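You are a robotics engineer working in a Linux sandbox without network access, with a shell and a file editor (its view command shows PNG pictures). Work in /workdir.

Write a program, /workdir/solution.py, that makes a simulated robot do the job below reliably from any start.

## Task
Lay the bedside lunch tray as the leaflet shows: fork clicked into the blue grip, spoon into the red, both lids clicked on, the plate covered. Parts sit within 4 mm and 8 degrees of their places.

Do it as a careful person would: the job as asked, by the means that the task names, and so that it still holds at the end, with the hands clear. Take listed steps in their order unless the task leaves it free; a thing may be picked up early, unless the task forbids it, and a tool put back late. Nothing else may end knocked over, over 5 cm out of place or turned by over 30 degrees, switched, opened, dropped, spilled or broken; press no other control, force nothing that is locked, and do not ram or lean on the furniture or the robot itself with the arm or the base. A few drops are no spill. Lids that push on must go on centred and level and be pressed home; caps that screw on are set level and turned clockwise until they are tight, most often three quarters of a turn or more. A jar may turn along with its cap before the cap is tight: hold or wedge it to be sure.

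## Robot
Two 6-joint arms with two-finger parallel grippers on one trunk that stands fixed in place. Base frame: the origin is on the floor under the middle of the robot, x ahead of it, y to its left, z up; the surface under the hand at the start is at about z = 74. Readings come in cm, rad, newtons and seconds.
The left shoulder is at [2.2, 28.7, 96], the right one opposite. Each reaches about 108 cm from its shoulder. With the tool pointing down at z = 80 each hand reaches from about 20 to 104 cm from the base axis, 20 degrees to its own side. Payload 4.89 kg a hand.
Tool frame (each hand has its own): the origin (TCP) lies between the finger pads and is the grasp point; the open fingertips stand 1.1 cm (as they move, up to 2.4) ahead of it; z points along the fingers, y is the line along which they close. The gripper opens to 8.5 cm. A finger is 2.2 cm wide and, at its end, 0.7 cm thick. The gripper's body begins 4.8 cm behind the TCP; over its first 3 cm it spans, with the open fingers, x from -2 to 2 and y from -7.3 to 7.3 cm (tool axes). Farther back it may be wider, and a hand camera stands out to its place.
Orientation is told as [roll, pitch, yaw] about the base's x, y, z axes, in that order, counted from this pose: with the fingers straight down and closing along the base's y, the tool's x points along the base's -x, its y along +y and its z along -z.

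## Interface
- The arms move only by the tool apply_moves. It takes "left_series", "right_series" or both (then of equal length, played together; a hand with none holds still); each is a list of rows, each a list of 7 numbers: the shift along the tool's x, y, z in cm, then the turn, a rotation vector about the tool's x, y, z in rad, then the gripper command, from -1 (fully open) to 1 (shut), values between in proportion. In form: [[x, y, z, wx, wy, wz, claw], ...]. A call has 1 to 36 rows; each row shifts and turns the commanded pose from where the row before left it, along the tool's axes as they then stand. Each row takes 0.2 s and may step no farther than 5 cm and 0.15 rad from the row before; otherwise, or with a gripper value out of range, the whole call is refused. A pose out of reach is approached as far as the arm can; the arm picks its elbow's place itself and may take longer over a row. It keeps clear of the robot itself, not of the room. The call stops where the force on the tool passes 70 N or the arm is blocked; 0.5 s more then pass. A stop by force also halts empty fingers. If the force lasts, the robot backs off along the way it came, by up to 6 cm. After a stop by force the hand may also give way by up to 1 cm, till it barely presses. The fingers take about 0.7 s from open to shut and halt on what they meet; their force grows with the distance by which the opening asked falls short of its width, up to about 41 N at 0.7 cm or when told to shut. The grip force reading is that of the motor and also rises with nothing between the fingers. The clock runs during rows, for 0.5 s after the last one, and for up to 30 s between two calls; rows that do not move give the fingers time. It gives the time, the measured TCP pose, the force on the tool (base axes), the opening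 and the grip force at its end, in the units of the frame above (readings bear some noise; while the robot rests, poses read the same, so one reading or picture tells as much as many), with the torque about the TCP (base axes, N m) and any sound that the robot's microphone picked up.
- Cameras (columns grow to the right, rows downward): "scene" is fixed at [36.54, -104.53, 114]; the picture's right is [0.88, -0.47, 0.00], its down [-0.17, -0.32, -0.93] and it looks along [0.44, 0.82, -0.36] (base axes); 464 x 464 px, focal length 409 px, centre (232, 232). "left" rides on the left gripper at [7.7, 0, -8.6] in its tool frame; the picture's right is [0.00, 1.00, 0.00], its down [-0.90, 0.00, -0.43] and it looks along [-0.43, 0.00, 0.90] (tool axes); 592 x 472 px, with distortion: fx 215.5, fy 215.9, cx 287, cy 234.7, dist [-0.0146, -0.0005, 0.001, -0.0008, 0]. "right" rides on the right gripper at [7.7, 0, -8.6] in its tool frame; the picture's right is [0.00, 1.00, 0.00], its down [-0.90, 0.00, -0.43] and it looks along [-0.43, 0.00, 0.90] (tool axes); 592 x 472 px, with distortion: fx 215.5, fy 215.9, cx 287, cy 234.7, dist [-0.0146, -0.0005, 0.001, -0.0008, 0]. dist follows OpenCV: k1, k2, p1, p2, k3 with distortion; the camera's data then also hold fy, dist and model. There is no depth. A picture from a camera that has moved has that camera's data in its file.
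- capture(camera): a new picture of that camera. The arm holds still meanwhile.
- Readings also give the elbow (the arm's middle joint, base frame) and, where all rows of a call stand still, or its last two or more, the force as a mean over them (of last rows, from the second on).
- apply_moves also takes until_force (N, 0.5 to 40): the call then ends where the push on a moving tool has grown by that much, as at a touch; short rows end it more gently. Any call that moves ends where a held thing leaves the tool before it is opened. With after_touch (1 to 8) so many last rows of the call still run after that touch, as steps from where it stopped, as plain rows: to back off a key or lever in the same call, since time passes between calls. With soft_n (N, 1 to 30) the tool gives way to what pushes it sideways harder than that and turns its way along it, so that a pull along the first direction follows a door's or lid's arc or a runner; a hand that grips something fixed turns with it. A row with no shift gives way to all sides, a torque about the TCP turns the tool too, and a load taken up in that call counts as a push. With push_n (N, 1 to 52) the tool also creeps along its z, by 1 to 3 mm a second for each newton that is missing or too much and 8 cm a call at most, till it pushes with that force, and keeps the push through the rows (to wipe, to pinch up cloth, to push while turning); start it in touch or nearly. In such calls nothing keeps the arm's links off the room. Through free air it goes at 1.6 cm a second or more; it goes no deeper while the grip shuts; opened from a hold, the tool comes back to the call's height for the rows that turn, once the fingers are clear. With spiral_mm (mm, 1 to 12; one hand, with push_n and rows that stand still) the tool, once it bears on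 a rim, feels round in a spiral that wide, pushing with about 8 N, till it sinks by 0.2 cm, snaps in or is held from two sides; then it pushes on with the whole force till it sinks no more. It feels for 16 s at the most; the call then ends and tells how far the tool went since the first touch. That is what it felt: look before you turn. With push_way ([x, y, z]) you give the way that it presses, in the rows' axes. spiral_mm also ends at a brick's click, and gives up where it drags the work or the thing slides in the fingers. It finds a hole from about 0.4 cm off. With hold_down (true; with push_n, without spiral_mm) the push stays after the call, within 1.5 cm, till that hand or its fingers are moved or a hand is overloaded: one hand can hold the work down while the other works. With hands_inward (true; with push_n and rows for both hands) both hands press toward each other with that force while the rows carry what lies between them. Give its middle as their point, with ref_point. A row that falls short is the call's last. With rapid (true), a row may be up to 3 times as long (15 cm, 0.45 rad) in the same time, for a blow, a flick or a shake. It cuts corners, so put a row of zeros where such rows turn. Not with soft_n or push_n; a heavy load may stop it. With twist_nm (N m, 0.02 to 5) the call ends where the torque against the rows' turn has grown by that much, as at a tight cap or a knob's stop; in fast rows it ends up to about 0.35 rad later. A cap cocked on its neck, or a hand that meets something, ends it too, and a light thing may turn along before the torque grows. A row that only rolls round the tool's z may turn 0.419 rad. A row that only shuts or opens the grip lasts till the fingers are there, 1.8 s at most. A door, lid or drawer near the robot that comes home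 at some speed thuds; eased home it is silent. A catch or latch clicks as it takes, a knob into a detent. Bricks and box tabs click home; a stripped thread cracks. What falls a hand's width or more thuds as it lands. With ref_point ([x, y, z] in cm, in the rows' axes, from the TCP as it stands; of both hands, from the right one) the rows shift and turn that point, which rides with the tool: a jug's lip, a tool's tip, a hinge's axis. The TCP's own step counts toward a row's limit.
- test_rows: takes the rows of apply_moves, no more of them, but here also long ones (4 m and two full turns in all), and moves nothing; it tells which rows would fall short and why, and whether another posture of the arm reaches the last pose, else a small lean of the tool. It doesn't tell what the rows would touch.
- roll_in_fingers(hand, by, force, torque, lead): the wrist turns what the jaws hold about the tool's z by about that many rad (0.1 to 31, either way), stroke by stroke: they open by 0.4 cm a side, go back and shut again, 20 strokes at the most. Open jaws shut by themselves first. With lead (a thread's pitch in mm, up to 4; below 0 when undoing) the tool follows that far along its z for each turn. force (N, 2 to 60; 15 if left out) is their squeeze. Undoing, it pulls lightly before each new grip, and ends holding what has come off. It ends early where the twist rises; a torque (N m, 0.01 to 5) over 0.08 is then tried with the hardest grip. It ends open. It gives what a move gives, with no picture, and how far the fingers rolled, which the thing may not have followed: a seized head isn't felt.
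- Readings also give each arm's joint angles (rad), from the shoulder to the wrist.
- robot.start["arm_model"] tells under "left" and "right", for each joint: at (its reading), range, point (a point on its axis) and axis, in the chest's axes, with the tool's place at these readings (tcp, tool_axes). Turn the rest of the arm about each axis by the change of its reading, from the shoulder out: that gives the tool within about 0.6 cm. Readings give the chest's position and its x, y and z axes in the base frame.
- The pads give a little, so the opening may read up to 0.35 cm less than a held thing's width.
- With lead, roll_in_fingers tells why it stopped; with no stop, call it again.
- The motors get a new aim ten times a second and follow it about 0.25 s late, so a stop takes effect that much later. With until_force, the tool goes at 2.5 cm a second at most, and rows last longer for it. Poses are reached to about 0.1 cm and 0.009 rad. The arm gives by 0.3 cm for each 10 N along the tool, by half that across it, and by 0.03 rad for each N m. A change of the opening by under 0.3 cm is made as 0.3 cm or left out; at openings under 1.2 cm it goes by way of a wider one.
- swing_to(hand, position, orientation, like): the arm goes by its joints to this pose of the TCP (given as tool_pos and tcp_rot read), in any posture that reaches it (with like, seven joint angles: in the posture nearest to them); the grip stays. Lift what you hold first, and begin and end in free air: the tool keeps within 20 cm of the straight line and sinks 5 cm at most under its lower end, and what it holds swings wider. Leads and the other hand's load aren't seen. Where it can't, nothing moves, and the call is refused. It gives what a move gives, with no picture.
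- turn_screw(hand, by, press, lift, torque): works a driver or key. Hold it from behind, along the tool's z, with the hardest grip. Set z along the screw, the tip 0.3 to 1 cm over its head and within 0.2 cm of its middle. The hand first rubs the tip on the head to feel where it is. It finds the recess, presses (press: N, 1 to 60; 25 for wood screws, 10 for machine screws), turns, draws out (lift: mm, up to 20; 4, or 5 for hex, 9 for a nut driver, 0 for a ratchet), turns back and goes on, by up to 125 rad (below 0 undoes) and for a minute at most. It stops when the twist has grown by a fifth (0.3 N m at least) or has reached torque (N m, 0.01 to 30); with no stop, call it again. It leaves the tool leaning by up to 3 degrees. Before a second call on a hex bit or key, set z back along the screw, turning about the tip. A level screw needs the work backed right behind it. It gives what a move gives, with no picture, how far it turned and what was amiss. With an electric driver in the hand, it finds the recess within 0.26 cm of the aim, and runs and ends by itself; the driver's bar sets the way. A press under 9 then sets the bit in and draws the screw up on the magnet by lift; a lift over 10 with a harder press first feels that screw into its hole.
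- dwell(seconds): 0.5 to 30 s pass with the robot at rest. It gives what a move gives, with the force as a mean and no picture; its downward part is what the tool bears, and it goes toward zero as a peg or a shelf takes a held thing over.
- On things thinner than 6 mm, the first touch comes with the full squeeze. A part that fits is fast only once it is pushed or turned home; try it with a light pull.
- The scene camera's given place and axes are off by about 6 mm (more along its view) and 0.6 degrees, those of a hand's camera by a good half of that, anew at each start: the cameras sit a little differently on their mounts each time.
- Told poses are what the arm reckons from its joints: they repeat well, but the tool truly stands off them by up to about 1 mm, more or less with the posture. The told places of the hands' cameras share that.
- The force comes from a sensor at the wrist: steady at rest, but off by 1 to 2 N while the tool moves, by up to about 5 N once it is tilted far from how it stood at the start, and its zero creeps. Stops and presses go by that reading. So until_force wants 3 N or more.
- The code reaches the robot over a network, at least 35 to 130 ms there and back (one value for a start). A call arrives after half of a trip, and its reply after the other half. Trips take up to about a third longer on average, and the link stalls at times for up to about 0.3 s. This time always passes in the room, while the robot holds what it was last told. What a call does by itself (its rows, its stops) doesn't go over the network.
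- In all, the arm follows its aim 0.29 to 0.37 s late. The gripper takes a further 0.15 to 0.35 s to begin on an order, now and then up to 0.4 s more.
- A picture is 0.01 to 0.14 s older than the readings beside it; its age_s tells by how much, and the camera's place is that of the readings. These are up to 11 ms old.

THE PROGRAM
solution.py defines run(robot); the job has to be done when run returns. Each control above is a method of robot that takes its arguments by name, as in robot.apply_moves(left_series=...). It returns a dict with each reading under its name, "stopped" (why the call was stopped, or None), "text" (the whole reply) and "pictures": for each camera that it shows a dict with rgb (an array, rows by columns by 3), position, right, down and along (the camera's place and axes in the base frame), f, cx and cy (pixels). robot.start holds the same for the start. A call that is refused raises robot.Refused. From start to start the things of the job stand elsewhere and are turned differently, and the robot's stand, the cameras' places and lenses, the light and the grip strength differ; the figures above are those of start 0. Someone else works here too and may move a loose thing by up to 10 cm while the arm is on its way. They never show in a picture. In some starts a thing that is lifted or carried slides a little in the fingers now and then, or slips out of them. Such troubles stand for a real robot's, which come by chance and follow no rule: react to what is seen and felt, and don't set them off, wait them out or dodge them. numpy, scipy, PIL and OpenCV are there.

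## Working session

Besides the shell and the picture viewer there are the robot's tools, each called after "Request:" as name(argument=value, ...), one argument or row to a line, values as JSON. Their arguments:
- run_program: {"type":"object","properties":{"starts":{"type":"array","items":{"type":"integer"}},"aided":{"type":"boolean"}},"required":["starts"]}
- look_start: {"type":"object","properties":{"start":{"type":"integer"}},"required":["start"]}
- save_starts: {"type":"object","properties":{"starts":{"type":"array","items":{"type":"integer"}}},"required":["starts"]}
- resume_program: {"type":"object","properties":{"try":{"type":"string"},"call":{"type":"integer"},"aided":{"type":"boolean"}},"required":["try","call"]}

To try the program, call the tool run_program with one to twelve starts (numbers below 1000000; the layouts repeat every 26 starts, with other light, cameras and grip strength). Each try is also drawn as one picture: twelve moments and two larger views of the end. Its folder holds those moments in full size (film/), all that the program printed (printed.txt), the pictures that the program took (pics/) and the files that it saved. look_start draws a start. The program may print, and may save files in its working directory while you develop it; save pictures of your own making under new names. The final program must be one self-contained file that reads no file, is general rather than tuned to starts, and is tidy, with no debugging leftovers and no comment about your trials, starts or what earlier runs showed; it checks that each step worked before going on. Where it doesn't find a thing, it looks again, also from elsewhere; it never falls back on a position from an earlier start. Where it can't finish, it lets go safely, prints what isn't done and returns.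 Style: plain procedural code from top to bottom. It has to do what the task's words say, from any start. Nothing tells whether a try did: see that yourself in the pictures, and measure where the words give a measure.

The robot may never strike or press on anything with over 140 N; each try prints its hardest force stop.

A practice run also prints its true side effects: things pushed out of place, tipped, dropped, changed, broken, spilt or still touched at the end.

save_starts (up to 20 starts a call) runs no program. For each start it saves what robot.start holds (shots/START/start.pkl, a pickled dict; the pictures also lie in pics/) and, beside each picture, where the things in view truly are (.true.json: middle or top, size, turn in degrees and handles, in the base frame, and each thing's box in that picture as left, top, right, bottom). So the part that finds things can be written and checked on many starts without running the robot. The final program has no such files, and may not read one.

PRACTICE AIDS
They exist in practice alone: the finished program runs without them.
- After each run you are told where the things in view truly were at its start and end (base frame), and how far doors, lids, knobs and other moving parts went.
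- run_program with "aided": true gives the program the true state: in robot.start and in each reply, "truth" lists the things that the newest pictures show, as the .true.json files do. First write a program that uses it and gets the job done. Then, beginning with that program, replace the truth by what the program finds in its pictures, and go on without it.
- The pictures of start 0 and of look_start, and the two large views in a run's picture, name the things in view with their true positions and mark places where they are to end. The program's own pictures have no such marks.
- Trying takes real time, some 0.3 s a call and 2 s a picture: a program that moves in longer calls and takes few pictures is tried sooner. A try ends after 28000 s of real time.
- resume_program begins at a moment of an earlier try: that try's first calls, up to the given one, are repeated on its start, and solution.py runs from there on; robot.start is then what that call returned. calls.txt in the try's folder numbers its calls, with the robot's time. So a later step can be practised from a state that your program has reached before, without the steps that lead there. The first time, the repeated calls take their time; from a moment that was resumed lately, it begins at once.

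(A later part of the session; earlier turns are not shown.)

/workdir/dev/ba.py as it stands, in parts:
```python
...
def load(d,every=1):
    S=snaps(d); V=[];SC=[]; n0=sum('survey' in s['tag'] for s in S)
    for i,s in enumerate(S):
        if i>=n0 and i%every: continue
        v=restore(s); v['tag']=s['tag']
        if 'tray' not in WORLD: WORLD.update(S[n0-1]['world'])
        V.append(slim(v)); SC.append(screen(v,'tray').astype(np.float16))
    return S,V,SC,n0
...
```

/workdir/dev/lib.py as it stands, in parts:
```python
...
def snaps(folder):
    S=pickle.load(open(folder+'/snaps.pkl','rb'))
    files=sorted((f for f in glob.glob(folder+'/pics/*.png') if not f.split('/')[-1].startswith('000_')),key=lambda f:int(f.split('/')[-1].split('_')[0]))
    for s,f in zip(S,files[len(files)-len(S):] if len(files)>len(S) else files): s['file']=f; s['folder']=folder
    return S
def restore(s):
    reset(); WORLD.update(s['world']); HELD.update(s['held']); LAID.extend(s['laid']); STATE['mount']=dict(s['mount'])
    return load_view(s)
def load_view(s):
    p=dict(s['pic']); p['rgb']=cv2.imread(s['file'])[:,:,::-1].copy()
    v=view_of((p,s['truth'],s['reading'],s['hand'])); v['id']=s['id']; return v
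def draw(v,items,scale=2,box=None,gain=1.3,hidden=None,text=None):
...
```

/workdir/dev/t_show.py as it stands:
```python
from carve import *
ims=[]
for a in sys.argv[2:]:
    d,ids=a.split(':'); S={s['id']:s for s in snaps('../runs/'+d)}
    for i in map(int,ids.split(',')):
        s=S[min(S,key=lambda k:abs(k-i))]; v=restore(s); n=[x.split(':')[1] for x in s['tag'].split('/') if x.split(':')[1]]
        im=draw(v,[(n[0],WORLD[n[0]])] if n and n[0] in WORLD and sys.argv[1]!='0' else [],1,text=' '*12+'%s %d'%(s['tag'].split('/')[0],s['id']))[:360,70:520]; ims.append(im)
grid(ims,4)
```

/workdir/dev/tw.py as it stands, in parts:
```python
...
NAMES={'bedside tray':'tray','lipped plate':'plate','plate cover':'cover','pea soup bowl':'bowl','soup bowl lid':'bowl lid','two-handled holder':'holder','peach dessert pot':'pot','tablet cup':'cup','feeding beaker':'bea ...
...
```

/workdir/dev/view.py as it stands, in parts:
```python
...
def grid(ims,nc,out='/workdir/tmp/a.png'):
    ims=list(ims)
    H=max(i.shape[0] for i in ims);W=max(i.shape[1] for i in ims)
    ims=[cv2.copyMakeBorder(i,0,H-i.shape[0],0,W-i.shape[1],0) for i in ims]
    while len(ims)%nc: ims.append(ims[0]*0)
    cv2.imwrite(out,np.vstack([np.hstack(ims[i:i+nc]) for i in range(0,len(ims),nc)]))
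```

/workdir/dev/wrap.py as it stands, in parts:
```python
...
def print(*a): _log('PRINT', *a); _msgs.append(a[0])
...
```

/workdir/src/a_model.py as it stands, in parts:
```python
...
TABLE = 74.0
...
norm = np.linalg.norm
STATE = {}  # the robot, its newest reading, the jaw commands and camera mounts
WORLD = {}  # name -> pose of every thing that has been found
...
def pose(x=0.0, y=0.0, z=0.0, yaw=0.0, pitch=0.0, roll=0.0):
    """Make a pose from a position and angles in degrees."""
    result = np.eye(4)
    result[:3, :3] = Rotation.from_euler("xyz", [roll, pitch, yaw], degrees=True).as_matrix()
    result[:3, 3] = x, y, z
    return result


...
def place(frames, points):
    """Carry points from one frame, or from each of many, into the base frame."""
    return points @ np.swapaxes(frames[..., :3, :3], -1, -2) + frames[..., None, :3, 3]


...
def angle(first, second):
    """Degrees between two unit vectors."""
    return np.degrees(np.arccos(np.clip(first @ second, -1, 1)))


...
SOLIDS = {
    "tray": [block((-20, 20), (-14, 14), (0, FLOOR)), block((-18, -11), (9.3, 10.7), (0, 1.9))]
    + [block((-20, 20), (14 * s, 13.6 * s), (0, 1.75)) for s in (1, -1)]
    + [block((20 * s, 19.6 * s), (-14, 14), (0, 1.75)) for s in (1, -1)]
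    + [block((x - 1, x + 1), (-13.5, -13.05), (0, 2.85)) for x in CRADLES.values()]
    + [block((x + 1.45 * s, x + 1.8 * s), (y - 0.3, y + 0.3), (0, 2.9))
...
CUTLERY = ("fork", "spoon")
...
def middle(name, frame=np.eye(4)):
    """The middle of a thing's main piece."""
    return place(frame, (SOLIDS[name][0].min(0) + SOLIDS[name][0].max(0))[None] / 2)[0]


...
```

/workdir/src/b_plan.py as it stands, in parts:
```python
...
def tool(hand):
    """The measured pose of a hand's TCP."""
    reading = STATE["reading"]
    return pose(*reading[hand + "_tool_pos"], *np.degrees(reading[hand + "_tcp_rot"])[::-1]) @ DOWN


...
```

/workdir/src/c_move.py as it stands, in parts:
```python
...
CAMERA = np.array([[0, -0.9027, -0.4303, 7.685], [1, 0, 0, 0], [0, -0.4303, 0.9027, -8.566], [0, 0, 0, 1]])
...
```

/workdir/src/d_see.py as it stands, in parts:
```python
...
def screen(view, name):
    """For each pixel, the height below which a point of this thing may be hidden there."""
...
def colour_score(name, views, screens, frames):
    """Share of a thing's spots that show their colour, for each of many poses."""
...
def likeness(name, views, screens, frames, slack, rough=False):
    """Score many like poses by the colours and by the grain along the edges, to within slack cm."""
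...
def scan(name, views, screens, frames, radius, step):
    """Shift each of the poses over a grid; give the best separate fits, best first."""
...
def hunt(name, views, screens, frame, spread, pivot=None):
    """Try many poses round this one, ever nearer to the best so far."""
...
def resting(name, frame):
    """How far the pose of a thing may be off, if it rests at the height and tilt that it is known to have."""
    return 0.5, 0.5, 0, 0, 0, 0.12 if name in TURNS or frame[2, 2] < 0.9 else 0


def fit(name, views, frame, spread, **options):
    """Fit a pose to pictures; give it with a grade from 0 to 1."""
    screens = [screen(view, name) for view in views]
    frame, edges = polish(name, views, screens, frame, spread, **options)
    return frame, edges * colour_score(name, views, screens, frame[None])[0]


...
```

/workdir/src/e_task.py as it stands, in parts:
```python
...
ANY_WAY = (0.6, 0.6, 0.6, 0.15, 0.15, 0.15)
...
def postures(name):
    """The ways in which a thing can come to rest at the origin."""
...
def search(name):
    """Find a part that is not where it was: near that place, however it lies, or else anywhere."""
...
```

```bash
cd /workdir/dev; cat > t_list.py <<'EOF'
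from lib import *
d,a,b=sys.argv[1],float(sys.argv[2]),float(sys.argv[3])
print(' '.join('%d:%s'%(s['id'],s['tag'].split('/')[0]) for s in snaps('../runs/'+d) if a<=s['reading']['t']<=b))
EOF
python t_list.py 021_start0 339 393; python t_list.py 021_start2 305 359; python t_list.py 021_start10 909 954;python t_list.py 021_start0 857 901
cat > t_moved2.py <<'EOF'
from lib import *
for d in sys.argv[1:]:
    last={}
    for s in snaps(d):
        for t in s['truth'] or []:
            n=t['name']
            if n=='weighted grip': continue
            c=np.array(t['centre'])
            if n in last and norm(c-last[n][0])>0.8 and tw.NAMES.get(n,'?') not in s['tag'] and tw.NAMES.get(n,'?') not in last[n][2]:
                print(d[-11:],n,last[n][0],'->',c,'t %.0f..%.0f'%(last[n][1],s['reading']['t']),s['tag'][-30:])
            last[n]=c,s['reading']['t'],s['tag']
EOF
python t_moved2.py ../runs/020_* ../runs/021_* | cut -c1-160 | head -40
```

```text
149:look_at: 151:look_at: 153:look_at: 155:look_at: 157:look_at: 159:look_at: 161:look_at: 163:look_at:
138:look_at: 140:look_at: 142:look_at: 144:look_at: 148:look_at: 150:look_at: 152:look_at: 154:look_at:
414:look_at: 416:look_at: 418:look_at: 420:look_at: 422:look_at: 424:look_at: 426:look_at: 428:look_at:
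340:look_at: 342:look_at: 344:look_at: 346:look_at: 348:look_at: 350:look_at: 352:look_at: 354:look_at:
/021_start0 short fork [ 75.4 -24.3  75.4] -> [ 75.3 -24.2  77.8] t 944..954 on/lay:spoon/attempt:/lay_all:
/021_start0 short fork [ 75.3 -24.2  77.8] -> [ 79.3 -20.   77.8] t 954..969 on/lay:spoon/attempt:/lay_all:
/021_start0 short fork [ 79.3 -20.   77.8] -> [ 72.4 -19.9  76.8] t 969..997 on/lay:spoon/attempt:/lay_all:
```

```bash
cd /workdir/dev; python t_show.py 0 021_start0:149,151,153,155 021_start2:138,140,142,144 021_start10:414,416,418,420 021_start0:340,342,344,346
```

```text
(no output)
```

View /workdir/tmp/a.png

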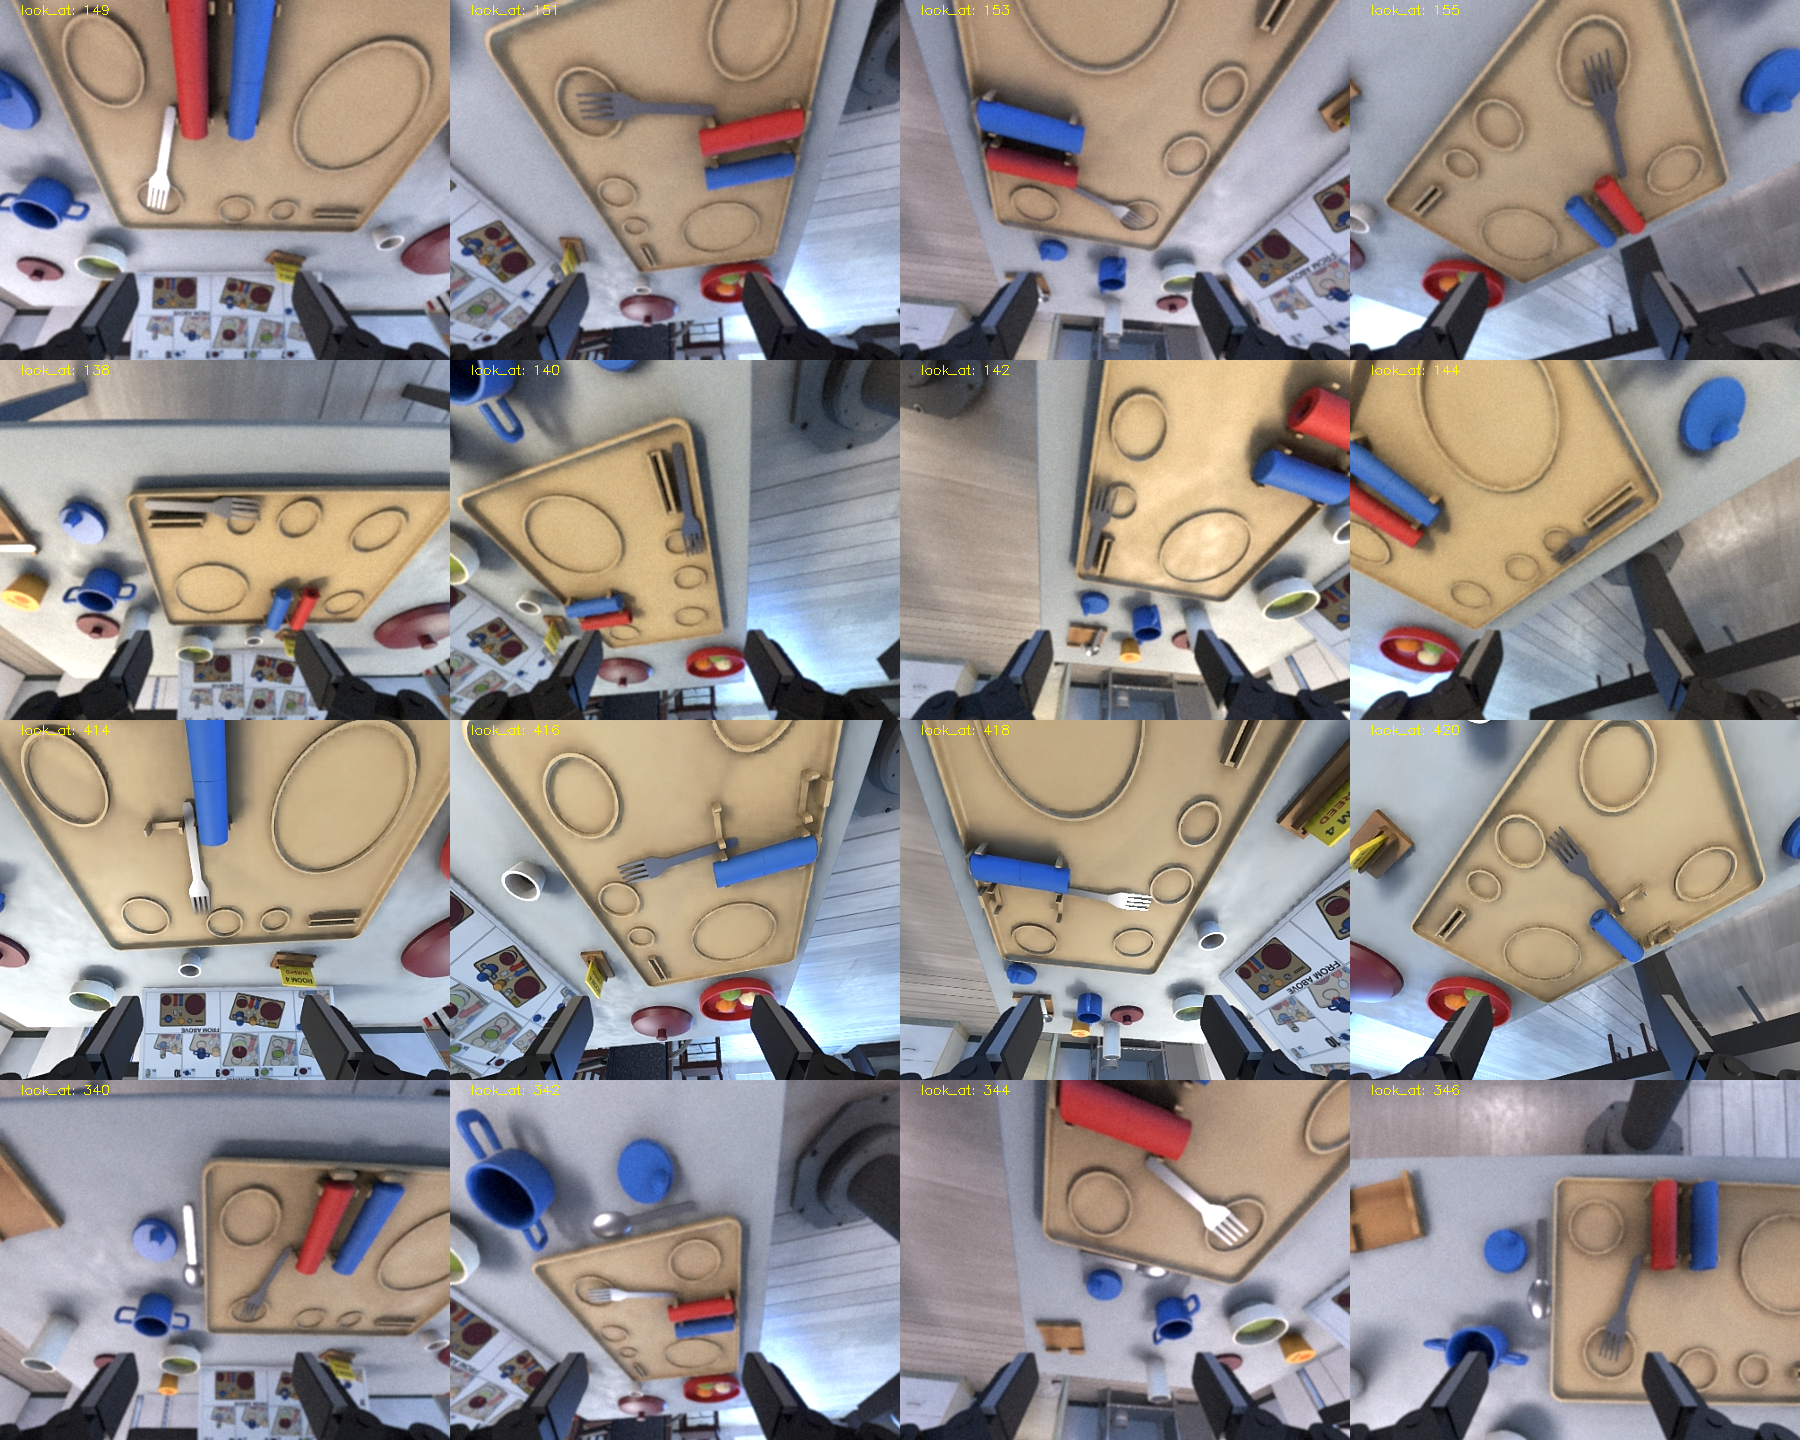

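```bash
cd /workdir/dev; cat > mk_search.py <<'EOF'
from lib import *
import re
TN={v:k for k,v in tw.NAMES.items()}; TN['blue grip']=TN['red grip']='weighted grip'
cases=[]
for d in sorted(sum((glob.glob('../runs/'+a) for a in sys.argv[1:]),[])):
    S=snaps(d); groups=[]
    for k,s in enumerate(S):
        m=re.search(r'search:([a-z ]+)',s['tag'])
        if not m or not s['truth']: continue
        n=m.group(1); stage=n in s['world']
        if groups and groups[-1]['name']==n and groups[-1]['idx'][-1]==k-1 and not (groups[-1]['stage'][-1] and not stage):
            groups[-1]['idx'].append(k); groups[-1]['stage'].append(stage)
        else: groups.append(dict(name=n,idx=[k],stage=[stage]))
    seen=[]
    for g in groups:
        n=g['name']; k0=g['idx'][0]; s0=S[k0]
        first=[k for k,st in zip(g['idx'],g['stage']) if not st and 'overview' not in S[k]['tag']][:4]
        if not first: continue
        # target looked at
        T=[t for k in g['idx'] for t in S[k]['truth'] if t['name']==TN[n]]
        if 'grip' in n:
            o=s0['world'].get('red grip' if n=='blue grip' else 'blue grip')
            T=[t for t in T if o is None or norm(middle('red grip',o)-t['centre'])>2]
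        if not T: continue
        t=T[0]
        if any(m==n and norm(c-t['centre'])<.3 for m,c in seen): continue
        seen.append((n,np.array(t['centre'])))
        A=np.zeros((2,2));b=np.zeros(2);P=[]
        for k in first:
            STATE['reading']=S[k]['reading']; f=tool(S[k]['hand']); P.append(place(f,(CAMERA[:3,3]+28*np.array([-.14,0,.99]))[None])[0])
        last=np.median(P,0)
        cases.append(dict(folder=d,name=n,first=first,second=[k for k,st in zip(g['idx'],g['stage']) if st],truth=t,last=last))
        print(len(cases)-1,d[8:],n,S[k0]['id'],t['centre'],t['tilt'],t['yaw'],'off %.1f'%norm((last-t['centre'])[:2]))
pickle.dump(cases,open('../tmp/cases.pkl','wb'))
EOF
python mk_search.py '021_*'; python - <<'EOF'
import pickle
c=pickle.load(open('/workdir/tmp/cases.pkl','rb'))
seen=set()
for x in c:
    if x['name'] not in seen: print(x['truth']); seen.add(x['name'])
EOF
```

```text
0 021_start0 red grip 82 [71.6, 26.6, 75.4] 90 54.0 off 4.6
1 021_start0 fork 149 [75.4, -24.3, 75.4] 87 72.0 off 6.7
2 021_start0 spoon 340 [70.5, -34.8, 74.3] 90 -91.0 off 4.1
3 021_start0 pot 498 [83.4, -14.7, 76.9] 0 -68.0 off 0.2
4 021_start0 cup 548 [83.5, 5.6, 77.4] 3 75.0 off 7.1
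5 021_start0 card 665 [84.4, 0.9, 77.2] 8 -91.0 off 0.2
6 021_start0 plate 692 [67.6, 15.8, 75.6] 0 -81.0 off 7.6
7 021_start0 bowl 820 [90.1, -36.5, 76.3] 0 -9.0 off 5.5
8 021_start0 holder 956 [81.0, -31.4, 77.9] 18 -97.0 off 5.5
9 021_start0 card 1335 [81.5, 1.0, 75.6] 106 -92.0 off 3.2
10 021_start0 plate 1442 [70.1, -2.7, 76.3] 0 -90.0 off 0.4
11 021_start10 blue grip 55 [90.6, 12.8, 75.4] 90 -114.0 off 5.6
12 021_start10 red grip 128 [17.8, -8.0, 6.0] 90 128.0 off 46.4
13 021_start10 fork 414 [78.9, -13.9, 74.9] 89 -87.0 off 3.0
14 021_start10 cup 635 [97.2, -8.9, 75.8] 83 52.0 off 9.7
15 021_start10 card 846 [93.1, 2.5, 76.5] 1 -90.0 off 6.3
16 021_start10 plate 919 [72.8, 18.6, 75.6] 0 -89.0 off 5.7
17 021_start10 beaker 1120 [92.0, -54.5, 78.6] 0 163.0 off 3.9
18 021_start2 blue grip 52 [70.1, 37.4, 78.4] 96 -129.0 off 7.6
19 021_start2 fork 138 [62.9, -7.7, 75.4] 88 178.0 off 3.4
20 021_start2 pot 331 [76.9, -37.7, 76.2] 0 40.0 off 0.1
21 021_start2 spoon 380 [68.4, -37.5, 75.5] 90 1.0 off 2.3
22 021_start2 cup 566 [77.6, -4.2, 76.2] 0 91.0 off 4.5
23 021_start2 cup 669 [65.4, -3.0, 76.7] 22 98.0 off 0.3
24 021_start2 cup 1076 [65.1, -2.8, 76.4] 7 167.0 off 0.3
25 021_start2 card 1121 [75.1, -6.7, 75.3] 88 148.0 off 3.7
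26 021_start2 fork 1156 [62.6, -9.2, 75.2] 90 -179.0 off 7.7
27 021_start2 plate 1467 [64.8, 37.6, 75.6] 0 -134.0 off 4.4
28 021_start2 plate 1560 [79.0, -7.0, 76.8] 5 91.0 off 0.3
29 021_start2 holder 2263 [75.2, -19.6, 77.3] 21 -74.0 off 6.9
30 021_start2 beaker 2347 [72.0, 3.5, 77.1] 91 -49.0 off 3.4
31 021_start2 beaker 2421 [73.5, 3.9, 77.3] 88 -31.0 off 7.7
32 021_start2 beaker 2565 [66.7, 15.8, 79.7] 0 19.0 off 0.2
33 021_start2 spout lid 2604 [66.9, -20.6, 75.7] 0 -58.0 off 6.3
34 021_start3 red grip 48 [80.6, 46.6, 79.0] 0 -173.0 off 0.1
35 021_start3 fork 151 [61.5, -39.6, 75.8] 90 -16.0 off 2.8
36 021_start3 spoon 326 [66.4, -40.7, 75.5] 90 -16.0 off 2.6
37 021_start3 spout lid 514 [77.8, -38.4, 75.7] 0 -33.0 off 0.1
38 021_start3 pot 534 [92.6, -22.6, 76.2] 0 108.0 off 32.6
39 021_start3 plate 775 [68.1, 4.8, 77.0] 5 -30.0 off 1.6
40 021_start3 bowl 867 [89.2, -34.7, 76.3] 0 46.0 off 7.5
41 021_start3 holder 993 [88.0, -34.2, 76.5] 0 89.0 off 4.0
42 021_start5 red grip 73 [68.4, 4.4, 76.1] 90 167.0 off 6.0
43 021_start5 pot 236 [97.5, -11.1, 76.4] 85 -88.0 off 8.2
44 021_start5 card 453 [96.7, 6.5, 76.5] 0 -91.0 off 3.4
45 021_start5 plate 521 [72.5, 24.4, 75.6] 0 -82.0 off 0.1
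46 021_start5 bowl 608 [78.1, -25.1, 77.1] 0 -13.0 off 5.4
47 021_start5 holder 708 [85.0, -27.6, 78.1] 7 -90.0 off 5.8
48 021_start6 blue grip 55 [66.5, 40.5, 77.2] 66 -24.0 off 8.0
49 021_start6 red grip 123 [82.5, 20.0, 75.4] 90 36.0 off 4.6
50 021_start6 spoon 183 [65.2, -47.3, 75.5] 90 -18.0 off 2.8
51 021_start6 fork 215 [78.6, -11.1, 75.1] 90 82.0 off 4.9
52 021_start6 pot 348 [92.1, -6.6, 76.2] 0 119.0 off 6.8
53 021_start6 card 439 [93.7, 2.8, 74.2] 90 -87.0 off 2.7
54 021_start6 plate 648 [67.7, 23.8, 75.6] 0 -151.0 off 7.1
{'name': 'weighted grip', 'centre': [71.6, 26.6, 75.4], 'size': [2.8, 2.8, 10.0], 'yaw': 54.0, 'tilt': 90, 'foot_top_z': [73.6, 77.2]}
{'name': 'short fork', 'centre': [75.4, -24.3, 75.4], 'size': [2.5, 0.7, 13.8], 'yaw': 72.0, 'tilt': 87, 'foot_top_z': [74.7, 76.2]}
{'name': 'short spoon', 'centre': [70.5, -34.8, 74.3], 'size': [3.4, 0.6, 13.2], 'yaw': -91.0, 'tilt': 90, 'foot_top_z': [74.0, 74.6]}
{'name': 'peach dessert pot', 'centre': [83.4, -14.7, 76.9], 'size': [5.2, 5.2, 4.4], 'yaw': -68.0, 'tilt': 0, 'foot_top_z': [74.7, 79.1]}
{'name': 'tablet cup', 'centre': [83.5, 5.6, 77.4], 'size': [4.0, 4.0, 3.0], 'yaw': 75.0, 'tilt': 3, 'foot_top_z': [75.8, 79.0]}
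{'name': 'diet card', 'centre': [84.4, 0.9, 77.2], 'size': [6.0, 0.4, 5.0], 'yaw': -91.0, 'tilt': 8, 'foot_top_z': [74.7, 79.7]}
{'name': 'lipped plate', 'centre': [67.6, 15.8, 75.6], 'size': [16.6, 16.6, 3.2], 'yaw': -81.0, 'tilt': 0, 'foot_top_z': [74.0, 77.2]}
{'name': 'pea soup bowl', 'centre': [90.1, -36.5, 76.3], 'size': [8.4, 8.4, 4.7], 'yaw': -9.0, 'tilt': 0, 'foot_top_z': [74.0, 78.7]}
{'name': 'two-handled holder', 'centre': [81.0, -31.4, 77.9], 'size': [12.3, 5.8, 5.0], 'yaw': -97.0, 'tilt': 18, 'foot_top_z': [73.6, 82.3]}
{'name': 'weighted grip', 'centre': [90.6, 12.8, 75.4], 'size': [2.8, 2.8, 10.0], 'yaw': -114.0, 'tilt': 90, 'foot_top_z': [73.9, 76.9]}
{'name': 'feeding beaker', 'centre': [92.0, -54.5, 78.6], 'size': [4.9, 4.9, 9.2], 'yaw': 163.0, 'tilt': 0, 'foot_top_z': [74.0, 83.2]}
{'name': 'spout lid', 'centre': [66.9, -20.6, 75.7], 'size': [5.6, 5.6, 3.4], 'yaw': -58.0, 'tilt': 0, 'foot_top_z': [74.0, 77.4]}
```

```bash
cd /workdir/dev; cat > cases.py <<'EOF'
CASES=pickle.load(open('../tmp/cases.pkl','rb')); _SN={}
def load_case(k):
    c=CASES[k]; S=_SN.setdefault(c['folder'],None) or snaps(c['folder']); _SN.clear(); _SN[c['folder']]=S
    restore(S[c['first'][0]]); V=[load_view(S[i]) for i in c['first']]; W=[load_view(S[i]) for i in c['second']]
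    WORLD.pop(c['name'],None)
    return c,V,W
def centre(n,f):
    P=np.concatenate(SOLIDS[n]); return place(f,(P.min(0)+P.max(0))[None]/2)[0]
def tilt(n,f): return angle(f[:3,1 if n in CUTLERY else 2],(0,0,1))
def fm(f): return '<%.1f %.1f %.1f|%.0f %.0f %.0f>'%(*f[:3,3],*Rotation.from_matrix(f[:3,:3]).as_euler('ZYX',degrees=True))
EOF
cat > t_c1.py <<'EOF'
exec(open('lib.py').read()); exec(open('cases.py').read())
for k in (1,2,13,19,21,26,35,36,50,51):
    c,V,W=load_case(k); n=c['name']; t=c['truth']
    f=pose(*t['centre'],t['yaw']+180)@pose(*-centre(n,np.eye(4)))
    sc=[screen(v,n) for v in V]
    f1=hunt(n,V,sc,f,(.2,.2,.2,.07,.07,.02)); f2,g=fit(n,V,f1,ANY_WAY)
    print(k,n,'true',fm(f2),'%.2f'%g,centre(n,f2)-t['centre'],'like %.2f'%likeness(n,V,sc,f2[None],.6,True)[0],'%.2f'%likeness(n,V,sc,f2[None],.1,True)[0],'col %.2f'%colour_score(n,V,sc,f2[None])[0])
    x,y=c['last'][:2]
    frames=[pose(x,y,TABLE+z)@way for z in (0.1,0.8,1.6,2.6,4.0) for way in postures(n)]
    for r in scan(n,V,sc,frames,12,.6):
        f3,g=fit(n,V,hunt(n,V,sc,r,ANY_WAY),ANY_WAY)
        print('    ',fm(r),'%.2f'%likeness(n,V,sc,r[None],.6,True)[0],'->',fm(f3),'%.2f'%g,'%.2f'%likeness(n,V,sc,f3[None],.1,True)[0],'%.1f'%norm(centre(n,f3)-t['centre']))
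EOF
time python t_c1.py
```

```text
1 fork true <75.1 -24.1 75.1|-108 -1 3> 0.65 [-0.031  0.085  0.013] like 0.34 0.50 col 0.96
     <87.4 -6.2 74.8|0 0 0> 0.35 -> <87.3 -7.1 75.7|4 54 3> 0.52 0.62 21.3
     <87.4 -9.8 74.8|0 0 0> 0.35 -> <87.5 -9.3 75.4|0 53 0> 0.54 0.62 19.7
     <86.8 -23.0 75.6|174 0 0> 0.34 -> <86.8 -22.5 75.8|-176 -52 -6> 0.57 0.63 11.7
     <86.8 -20.6 74.8|0 0 0> 0.34 -> <87.2 -20.8 75.3|1 54 1> 0.55 0.60 12.6
     <87.4 -8.0 74.8|0 0 0> 0.34 -> <87.4 -7.9 75.6|5 54 4> 0.53 0.61 20.7
2 spoon true <70.5 -34.8 74.1|87 -7 1> 0.37 [-0.01  -0.017 -0.12 ] like 0.17 0.26 col 0.97
     <75.4 -24.2 74.8|-108 0 0> 0.35 -> <75.2 -24.1 75.1|-108 -8 2> 0.56 0.49 11.7
     <77.2 -24.8 74.8|-108 0 0> 0.30 -> <75.2 -24.1 75.1|-108 -7 2> 0.56 0.49 11.7
     <72.4 -23.0 74.8|66 0 0> 0.29 -> <72.1 -23.2 75.3|73 18 8> 0.36 0.38 11.8
     <70.0 -22.4 74.8|72 0 0> 0.27 -> <70.3 -22.5 74.9|72 -1 -3> 0.48 0.41 12.3
     <70.6 -33.8 74.1|-102 0 0> 0.27 -> <70.6 -33.7 74.4|-101 11 -11> 0.46 0.37 1.1
13 fork true <78.8 -13.7 74.3|91 20 -3> 0.35 [-0.382  0.239 -0.429] like 0.28 0.30 col 0.96
     <91.3 -15.6 74.8|6 0 0> 0.46 -> <91.3 -15.2 74.9|6 -1 -1> 0.46 0.53 12.4
     <90.7 -4.8 74.8|180 0 0> 0.46 -> <90.6 -4.7 75.7|177 -56 4> 0.59 0.72 14.9
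     <90.7 -1.2 74.8|6 0 0> 0.46 -> <90.3 -1.2 75.8|8 53 2> 0.59 0.72 17.5
     <91.3 -12.0 74.8|6 0 0> 0.45 -> <91.1 -11.3 75.6|0 54 -4> 0.61 0.69 12.8
     <90.7 0.6 74.1|6 0 0> 0.45 -> <90.4 -0.3 75.6|13 55 7> 0.60 0.71 18.2
19 fork true <62.9 -8.0 75.1|-2 -8 1> 0.63 [-0.009  0.043 -0.06 ] like 0.33 0.49 col 0.96
     <60.2 -7.4 74.1|0 0 0> 0.40 -> <60.5 -7.3 74.3|-1 -34 -2> 0.40 0.48 2.8
     <60.2 -2.6 74.8|-174 0 0> 0.39 -> <60.4 -2.6 75.0|-177 1 -11> 0.39 0.46 5.3
     <60.2 3.4 74.8|-174 0 0> 0.39 -> <60.6 3.4 74.9|177 43 -6> 0.41 0.48 11.0
     <60.2 -0.2 74.8|-174 0 0> 0.38 -> <60.5 0.1 75.1|180 22 -11> 0.39 0.44 7.9
     <60.2 -4.4 74.8|-174 0 0> 0.37 -> <60.4 -2.9 75.0|-177 -2 -10> 0.40 0.45 5.1
21 spoon true <68.3 -37.2 75.5|-179 -1 -1> 0.71 [-0.068  0.249  0.084] like 0.41 0.62 col 0.97
     <68.3 -37.6 75.6|180 0 0> 0.39 -> <68.3 -37.2 75.5|-179 -1 -1> 0.71 0.61 0.3
     <68.3 -35.8 75.6|180 0 0> 0.26 -> <68.3 -37.3 75.5|-179 -2 -1> 0.71 0.62 0.3
     <68.3 -32.2 75.6|0 0 0> 0.25 -> <68.3 -32.2 75.5|0 -4 -2> 0.48 0.40 5.3
     <68.3 -39.4 75.6|180 0 0> 0.23 -> <68.3 -37.3 75.5|-179 -2 -1> 0.71 0.62 0.3
     <68.3 -34.0 75.6|-6 0 0> 0.22 -> <68.3 -32.2 75.5|0 -3 -2> 0.48 0.40 5.3
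26 fork true <62.5 -9.5 75.1|1 -2 1> 0.63 [-0.069 -0.042  0.169] like 0.40 0.53 col 0.97
     <60.3 -7.6 74.1|0 0 0> 0.46 -> <60.4 -7.8 74.1|-1 -20 -4> 0.42 0.52 3.0
     <60.3 -5.8 74.1|-174 0 0> 0.45 -> <60.6 -4.8 74.9|180 32 -6> 0.45 0.51 4.6
     <60.3 -4.0 74.8|-174 0 0> 0.44 -> <60.6 -3.7 74.8|-180 28 -7> 0.44 0.51 5.6
     <60.3 -2.2 74.8|-174 0 0> 0.43 -> <60.5 -1.9 74.7|-180 20 -8> 0.42 0.51 7.3
     <60.3 2.0 74.8|-174 0 0> 0.43 -> <60.3 2.0 75.3|178 25 -16> 0.46 0.50 11.1
35 fork true <61.6 -39.2 75.5|164 0 -1> 0.66 [-0.016  0.085 -0.076] like 0.30 0.45 col 0.93
     <72.3 -29.6 74.1|84 0 0> 0.38 -> <72.2 -29.5 74.3|97 53 9> 0.35 0.45 14.7
     <74.1 -29.6 74.1|84 0 0> 0.37 -> <74.6 -29.8 74.3|96 60 9> 0.44 0.53 16.4
     <70.5 -29.6 74.1|84 0 0> 0.37 -> <70.8 -29.4 74.3|93 62 6> 0.38 0.43 13.9
     <64.5 -29.0 74.1|-96 0 0> 0.36 -> <64.5 -29.1 74.1|-94 -31 1> 0.39 0.49 11.3
     <66.3 -29.6 74.8|84 0 0> 0.36 -> <66.2 -29.0 74.1|88 55 2> 0.33 0.41 11.7
36 spoon true <66.4 -40.5 75.6|165 -14 0> 0.71 [-0.01   0.153  0.13 ] like 0.39 0.61 col 0.95
     <66.5 -40.6 75.6|162 0 0> 0.37 -> <66.4 -40.6 75.5|164 -3 -1> 0.72 0.63 0.1
     <67.1 -29.8 74.1|96 0 0> 0.28 -> <68.2 -29.6 74.6|102 48 13> 0.35 0.46 11.3
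     <70.7 -29.8 74.1|90 0 0> 0.27 -> <70.5 -29.8 74.7|103 46 13> 0.36 0.42 11.7
     <73.1 -29.8 74.1|90 0 0> 0.27 -> <74.4 -29.7 74.3|86 72 -1> 0.41 0.39 13.7
     <68.9 -29.8 74.1|90 0 0> 0.27 -> <68.6 -29.7 74.7|104 46 14> 0.35 0.44 11.3
50 spoon true <65.3 -47.2 75.5|162 -2 -1> 0.79 [0.118 0.075 0.082] like 0.42 0.68 col 0.97
     <65.6 -46.8 75.6|162 0 0> 0.35 -> <65.3 -47.2 75.6|161 -0 -0> 0.79 0.66 0.2
     <59.6 -47.4 75.6|156 0 0> 0.26 -> <60.5 -45.8 75.6|161 6 -1> 0.59 0.45 4.9
     <65.0 -48.6 75.6|162 0 0> 0.26 -> <65.3 -47.2 75.6|161 0 -0> 0.79 0.66 0.2
     <62.0 -41.4 75.6|-18 0 0> 0.25 -> <62.2 -40.9 75.6|-19 -0 0> 0.51 0.39 7.1
     <66.8 -42.6 75.6|-18 0 0> 0.23 -> <66.9 -42.5 75.6|-19 -0 -1> 0.52 0.43 5.1
51 fork true <78.3 -11.1 74.8|-98 0 -1> 0.78 [ 0.014  0.005 -0.029] like 0.44 0.63 col 0.97
     <78.2 -11.3 74.8|-96 0 0> 0.41 -> <78.3 -11.1 74.8|-98 -1 -1> 0.78 0.63 0.0
     <87.2 -8.9 74.8|180 0 0> 0.30 -> <87.2 -10.0 74.7|-172 -36 -5> 0.46 0.45 8.9
     <87.2 1.3 74.8|180 0 0> 0.30 -> <86.5 0.6 75.2|-175 -57 -4> 0.43 0.45 14.0
     <87.2 -0.5 74.8|180 0 0> 0.30 -> <86.5 -0.4 75.3|175 -53 4> 0.41 0.44 13.1
     <87.2 -11.3 74.8|180 0 0> 0.30 -> <86.6 -11.0 75.2|-180 -54 -1> 0.38 0.40 8.2
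real	1m18.137s
user	1m17.743s
sys	0m0.174s
```

```bash
cd /workdir/runs; awk '$1>1385 && $1<1462' 021_start0/log.txt | grep -vE "photo|= fit|= find" | cut -c1-150 | tail -42; echo; awk '$1>2700 && $1<2760' 021_start0/log.txt | grep -vE "photo|= fit|= find" | cut -c1-150 | head -40
```

```text
1402.0      .618 l 2  [97.86 -3.01 78.7 ] F [-0.1 -0.3 -1.2] w 7.6 g 0.1   
1403.2      .619 l 2  [97.84 -3.02 78.71] F [-0.1 -0.2 -1.2] w 6.0 g 17.9   
1405.2    = take  -> (left, <84.19 1.06 74.70|-91 0 0>)  
1405.2    .620 l 4  [97.83 -3.04 81.21] F [ 0.5 -0.1 -1.6] w 6.0 g 17.9   
1406.8    = recheck_load (left) -> v621 ERR card [-0.16  0.14 -0.06] tilt 4/0 yaw -109/-111.0 
1406.8    > put (left, <84.19 1.06 74.70|-91 0 0>, 1.20)
1406.8      .622 l 11  [83.94  1.16 81.45] F [-0.3 -0.5 -1.5] w 6.0 g 18.3   
1410.2      = recheck_load (left) -> v623 ERR card [-0.15  0.17 -0.08] tilt 1/4 yaw -92/-93.0 
1410.2      .624 l 2  [84.    1.01 80.41] F [ 0.2  0.1 -0.4] w 6.0 g 18.4   
1411.6      .625 l 12 until=3 [84.01  1.03 79.55] F [ 0.3 -0.5 -1.5] w 6.0 g 18.1  the force on the tool changed by as much as w 
1413.5      .626 l 3  [84.01  1.04 81.19] F [ 0.5 -0.6 -1.4] w 6.0 g 18.4   
1414.9      = recheck_load (left) -> v627 ERR card [-0.21  0.19 -0.04] tilt 0/5 yaw -92/-92.0 
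1414.9      .628 l 2  [84.04  0.99 80.39] F [-0.1 -0.2 -1.1] w 6.0 g 18.4   
1416.4      .629 l 12 until=3 [83.96  1.02 78.72] F [-0.2  0.1 -0.4] w 6.0 g 18.7  the force on the tool changed by as much as w 
1419.3      .630 l 2  [84.07  0.99 78.7 ] F [-0.1 -0.1 -1.2] w 6.8 g 0.0   
1420.9      .631 l 5  [83.04  0.97 82.12] F [ 0.7  0.  -1.4] w 6.8 g 0.0   
1422.7      .632 l 2  [83.04  0.96 82.13] F [ 0.6  0.  -1.4] w 7.6 g 0.0   
1424.3      .633 l 3  [82.01  0.89 85.55] F [-0.1 -0.8 -1.6] w 7.6 g 0.1   
1425.7    = recheck (card) -> 0.31 ERR card [ 0.13  0.16 -0.01] tilt 0/6 yaw -91/-91.0 
1425.7    = misplaced (card) -> 0.60  
1425.7  > lay (plate, 0)
1425.7    .635 l 18  [ 46.03  50.06 102.94] F [-0.2 -0.3 -0.4] w 7.6 g 0.1   
1430.5    = misplaced (plate) -> 49.54  
1430.5    = plan (plate) -> (right, <4.05 -7.01 3.59|30 0 180>, 0.00, <70.09 -2.58 74.70|-91 0 0>)  
1430.5    > take (plate, f)
1430.5      = plan (plate) -> (right, <4.05 -7.01 3.59|30 0 180>, 0.00, <70.09 -2.58 74.70|-91 0 0>)  
1430.5      .636 r 17  [ 71.52   7.28 101.42] F [ 0.8 -1.8  0.1] w 5.88 g 0.0   
1436.0      = gone (pot) -> True  
1436.0      > inspect ()
1436.0        .638 r 2  [ 71.51   7.28 101.42] F [ 1.  -1.6  0. ] w 8.53 g 0.2   
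1438.1        .639 r 7  [ 69.82 -13.15  92.03] F [-0.6 -0.5  0.6] w 8.53 g 0.0   
1440.3        .641 r 12  [ 72.71 -17.19  92.2 ] F [ 0.  -1.6  0.4] w 8.53 g 0.0   
1443.7        .643 r 23  [72.77 -9.17 92.06] F [-0.2 -0.2 -0.5] w 8.53 g 0.0   
1449.3        .645 r 33  [ 75.73 -14.78  92.42] F [-0.2 -1.6 -0.3] w 8.53 g 0.0   
1457.0        = misplaced (blue grip) -> 0.36  
1457.0        = misplaced (pot) -> 0.42  
1457.0        = misplaced (cup) -> 0.10  
1457.0        = misplaced (card) -> 1.02  
1457.0      = inspect  -> None ERR tray [ 0.12  0.03 -0.05] tilt 0/0 yaw -91/-92.0 
1457.0      = plan (plate) -> (right, <4.05 -7.01 3.59|30 0 180>, 0.00, <70.09 -2.57 74.70|-91 0 0>)  
1457.0      .647 r 2  [ 75.74 -14.78  92.43] F [-0.2 -1.9 -0.1] w 2.35 g 0.1   
1460.1      .648 r 10  [60.84 12.93 85.04] F [0.1 0.3 0.7] w 2.35 g 0.1   

2701.2        = misplaced (blue grip) -> 0.39  
2701.2        = misplaced (pot) -> 0.52  
2701.2        = misplaced (cup) -> 0.85  
2701.2        = misplaced (cover) -> 1.03  
2701.2      = inspect  -> None ERR tray [-0.24  0.   -0.05] tilt 0/0 yaw -91/-91.0 
2701.2      = plan (card) -> (right, <0.00 -0.10 4.06|-90 10 180>, 0.00, <83.81 1.06 74.70|-91 0 0>)  
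2701.2      .1263 r 2  [ 75.66 -14.65  92.36] F [ 0.5 -1.6 -1. ] w 7.6 g 0.0   
2703.7      .1264 r 22  [83.71  1.05 86.2 ] F [ 0.1 -2.  -0.3] w 7.6 g 0.1   
2708.9      = recheck (card) -> 0.30 ERR card [0.3  0.09 0.04] tilt 0/8 yaw -92/-91.0 
2708.9      .1266 r 2  [84.07  1.   84.79] F [ 0.  -0.5  0.6] w 7.6 g 0.1   
2710.4      = recheck (card) -> 0.02 ERR card [0.28 0.1  0.04] tilt 0/8 yaw -92/-91.0 
2710.4      .1268 r 11 until=4 [84.62  1.02 78.83] F [-0.4 -2.   0. ] w 7.6 g 0.0   
2714.0      .1269 r 2  [84.62  1.02 78.85] F [-0.4 -1.3  0. ] w 6.0 g 18.9   
2715.8    = take  -> (right, <83.81 1.06 74.70|-91 0 0>)  
2715.8    .1270 r 4  [84.63  1.05 81.31] F [ 0.  -0.8 -0.7] w 6.0 g 19.2   
2717.4    = recheck_load (right) -> v1271 ERR card [ 0.06  0.09 -0.03] tilt 5/8 yaw -91/-91.0 
2717.4    > put (right, <83.81 1.06 74.70|-91 0 0>, 1.20)
2717.4      .1272 r 3  [83.78  1.02 81.54] F [-0.1 -1.6 -0.2] w 6.0 g 19.1   
2719.2      = recheck_load (right) -> v1273 ERR card [ 0.06  0.07 -0.  ] tilt 0/2 yaw -91/-91.0 
2719.2      .1274 r 2  [83.81  1.   80.58] F [-0.2 -0.5  0.2] w 6.0 g 18.7   
2720.6      .1275 r 13 until=3 [83.83  0.99 80.07] F [ 0.7 -1.2  0.3] w 6.0 g 18.4  the force on the tool changed by as much as w 
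2722.4      .1276 r 3  [83.83  0.99 81.21] F [ 0.1 -0.9 -0.3] w 6.0 g 19.2   
2723.8      = recheck_load (right) -> v1277 ERR card [ 0.09  0.07 -0.03] tilt 1/3 yaw -92/-92.0 
2723.8      .1278 r 2  [83.82  0.97 80.59] F [ 0.  -0.7 -0.7] w 6.0 g 19.4   
2725.2      .1279 r 13 until=3 [83.81  0.98 80.09] F [ 0.3 -1.   1. ] w 6.0 g 18.6  the force on the tool changed by as much as w 
2726.9      .1280 r 3  [83.78  0.99 81.19] F [-0.6 -0.8 -0.5] w 6.0 g 18.7   
2728.3      = recheck_load (right) -> v1281 ERR card [0.07 0.08 0.04] tilt 1/1 yaw -91/-91.0 
2728.3      .1282 r 2  [84.02  0.97 80.6 ] F [-0.7 -0.4  0.1] w 6.0 g 18.7   
2729.7      .1283 r 2  [84.05  0.89 80.5 ] F [-1.4 -0.7 -0.2] w 6.0 g 18.5   
2730.9      .1284 r 2  [83.98  1.03 80.58] F [-0.8 -1.3 -0.2] w 6.0 g 19.0   
2732.1      .1285 r 13 until=3 [83.94  0.98 80.07] F [ 0.4 -1.1  0.2] w 6.0 g 18.7  the force on the tool changed by as much as w 
2733.9      .1286 r 3  [84.04  0.95 81.21] F [ 0.2 -0.7  0.1] w 6.0 g 18.3   
2735.3      = recheck_load (right) -> v1287 ERR card [ 0.04  0.06 -0.03] tilt 0/2 yaw -91/-91.0 
2735.3      .1288 r 2  [83.61  0.96 80.59] F [ 0.4 -0.7 -0.3] w 6.0 g 18.7   
2736.7      .1289 r 2  [83.62  0.94 80.57] F [ 0.3 -0.8 -0.2] w 6.0 g 19.2   
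2737.9      .1290 r 13 until=3 [83.63  0.96 80.08] F [ 0.3 -0.3  0.2] w 6.0 g 19.1  the force on the tool changed by as much as w 
2739.6      .1291 r 3  [83.62  0.96 81.21] F [ 0.4 -1.5 -0.8] w 6.0 g 18.9   
2741.0      = recheck_load (right) -> v1292 ERR card [ 0.08  0.07 -0.03] tilt 1/2 yaw -91/-91.0 
2741.0      .1293 r 2  [83.88  0.8  80.59] F [ 0.3 -1.3  0.4] w 6.0 g 19.0   
2742.4      .1294 r 2  [83.83  0.74 80.56] F [ 0.3 -1.4  0. ] w 6.0 g 18.7   
```

```bash
cd /workdir/dev; cat > t_moved2.py <<'EOF'
from lib import *
for d in sys.argv[1:]:
    last={}; touched=set()
    for s in snaps(d):
        for h,(n,_) in s['held'].items(): touched.add(n)
        for t in s['truth'] or []:
            n=t['name']; m=tw.NAMES.get(n,'?')
            c=np.array(t['centre'])
            if n=='weighted grip':
                if 'blue grip' in touched: continue
                L=last.setdefault('g',[])
                if not any(norm(c-x)<.8 for x in L):
                    L.append(c)
                    if len(L)>2: print(d[-11:],'grip',L,s['reading']['t'])
                continue
            if n in last and norm(c-last[n][0])>0.6 and m not in touched:
                print(d[-11:],n,last[n][0],'->',c,'t %.0f..%.0f'%(last[n][1],s['reading']['t']),s['tag'][:30])
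            last[n]=c,s['reading']['t'],s['tag']
EOF
python t_moved2.py ../runs/020_* ../runs/021_* | cut -c1-160 | head -40; cat t_moved.py | head -20; python t_moved.py 2>&1 | tail
```

```text
from lib import *
for d in sorted(glob.glob('../runs/020_*'))+sorted(glob.glob('../runs/019_*')):
    if not os.path.exists(d+'/snaps.pkl'): continue
    S=pickle.load(open(d+'/snaps.pkl','rb')); last={}; touched=set()
    for s in S:
        if not isinstance(s,dict): break
        for n,_ in s['held'].values(): touched.add(n)
        for t in s['truth'] or []:
            if t['name']=='weighted grip': continue
            k=t['name']; c=np.array(t['centre'])
            if k in last and norm(c-last[k])>1 and not any(n.split()[-1] in k for n in touched): print(d[-10:],s['id'],s['tag'].split('/')[0],k,last[k],c)
            last[k]=c
print([t for t in S[0]['truth']][:1] if isinstance(S[0],dict) else '')
[{'name': 'bedside tray', 'centre': [68.9, -9.8, 75.5], 'size': [40.0, 28.0, 2.9], 'yaw': -89.0, 'tilt': 0, 'foot_top_z': [74.0, 76.9]}]
```

```bash
cd /workdir/dev; cat > t_gone.py <<'EOF'
exec(open('lib.py').read())
import re
ims=[]
for d in sorted(glob.glob('../runs/'+sys.argv[1])):
    S={s['id']:s for s in snaps(d)}; pid=None; seen=set()
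    for l in open(d+'/log.txt'):
        m=re.search(r'photo (\d+)',l)
        if m: pid=int(m.group(1))
        m=re.search(r'= gone \((.*?)\) -> True',l) or re.search(r"! recheck RuntimeError\('the (.*?) is not where",l)
        if m and m.group(1) not in seen:
            n=m.group(1); seen.add(n); s=S[pid]; v=restore(s)
            if n not in WORLD: continue
            f,g=fit(n,[v],WORLD[n],resting(n,WORLD[n])); c=colour_score(n,[v],[screen(v,n)],f[None])[0]
            ims.append(draw(v,[(n,WORLD[n])],2,box=256,gain=1,text='%s %d %s g%.2f c%.2f'%(d[17:],pid,n,g,c)))
grid(ims,7)
EOF
python t_gone.py '021_*'
```

```text
(no output)
```

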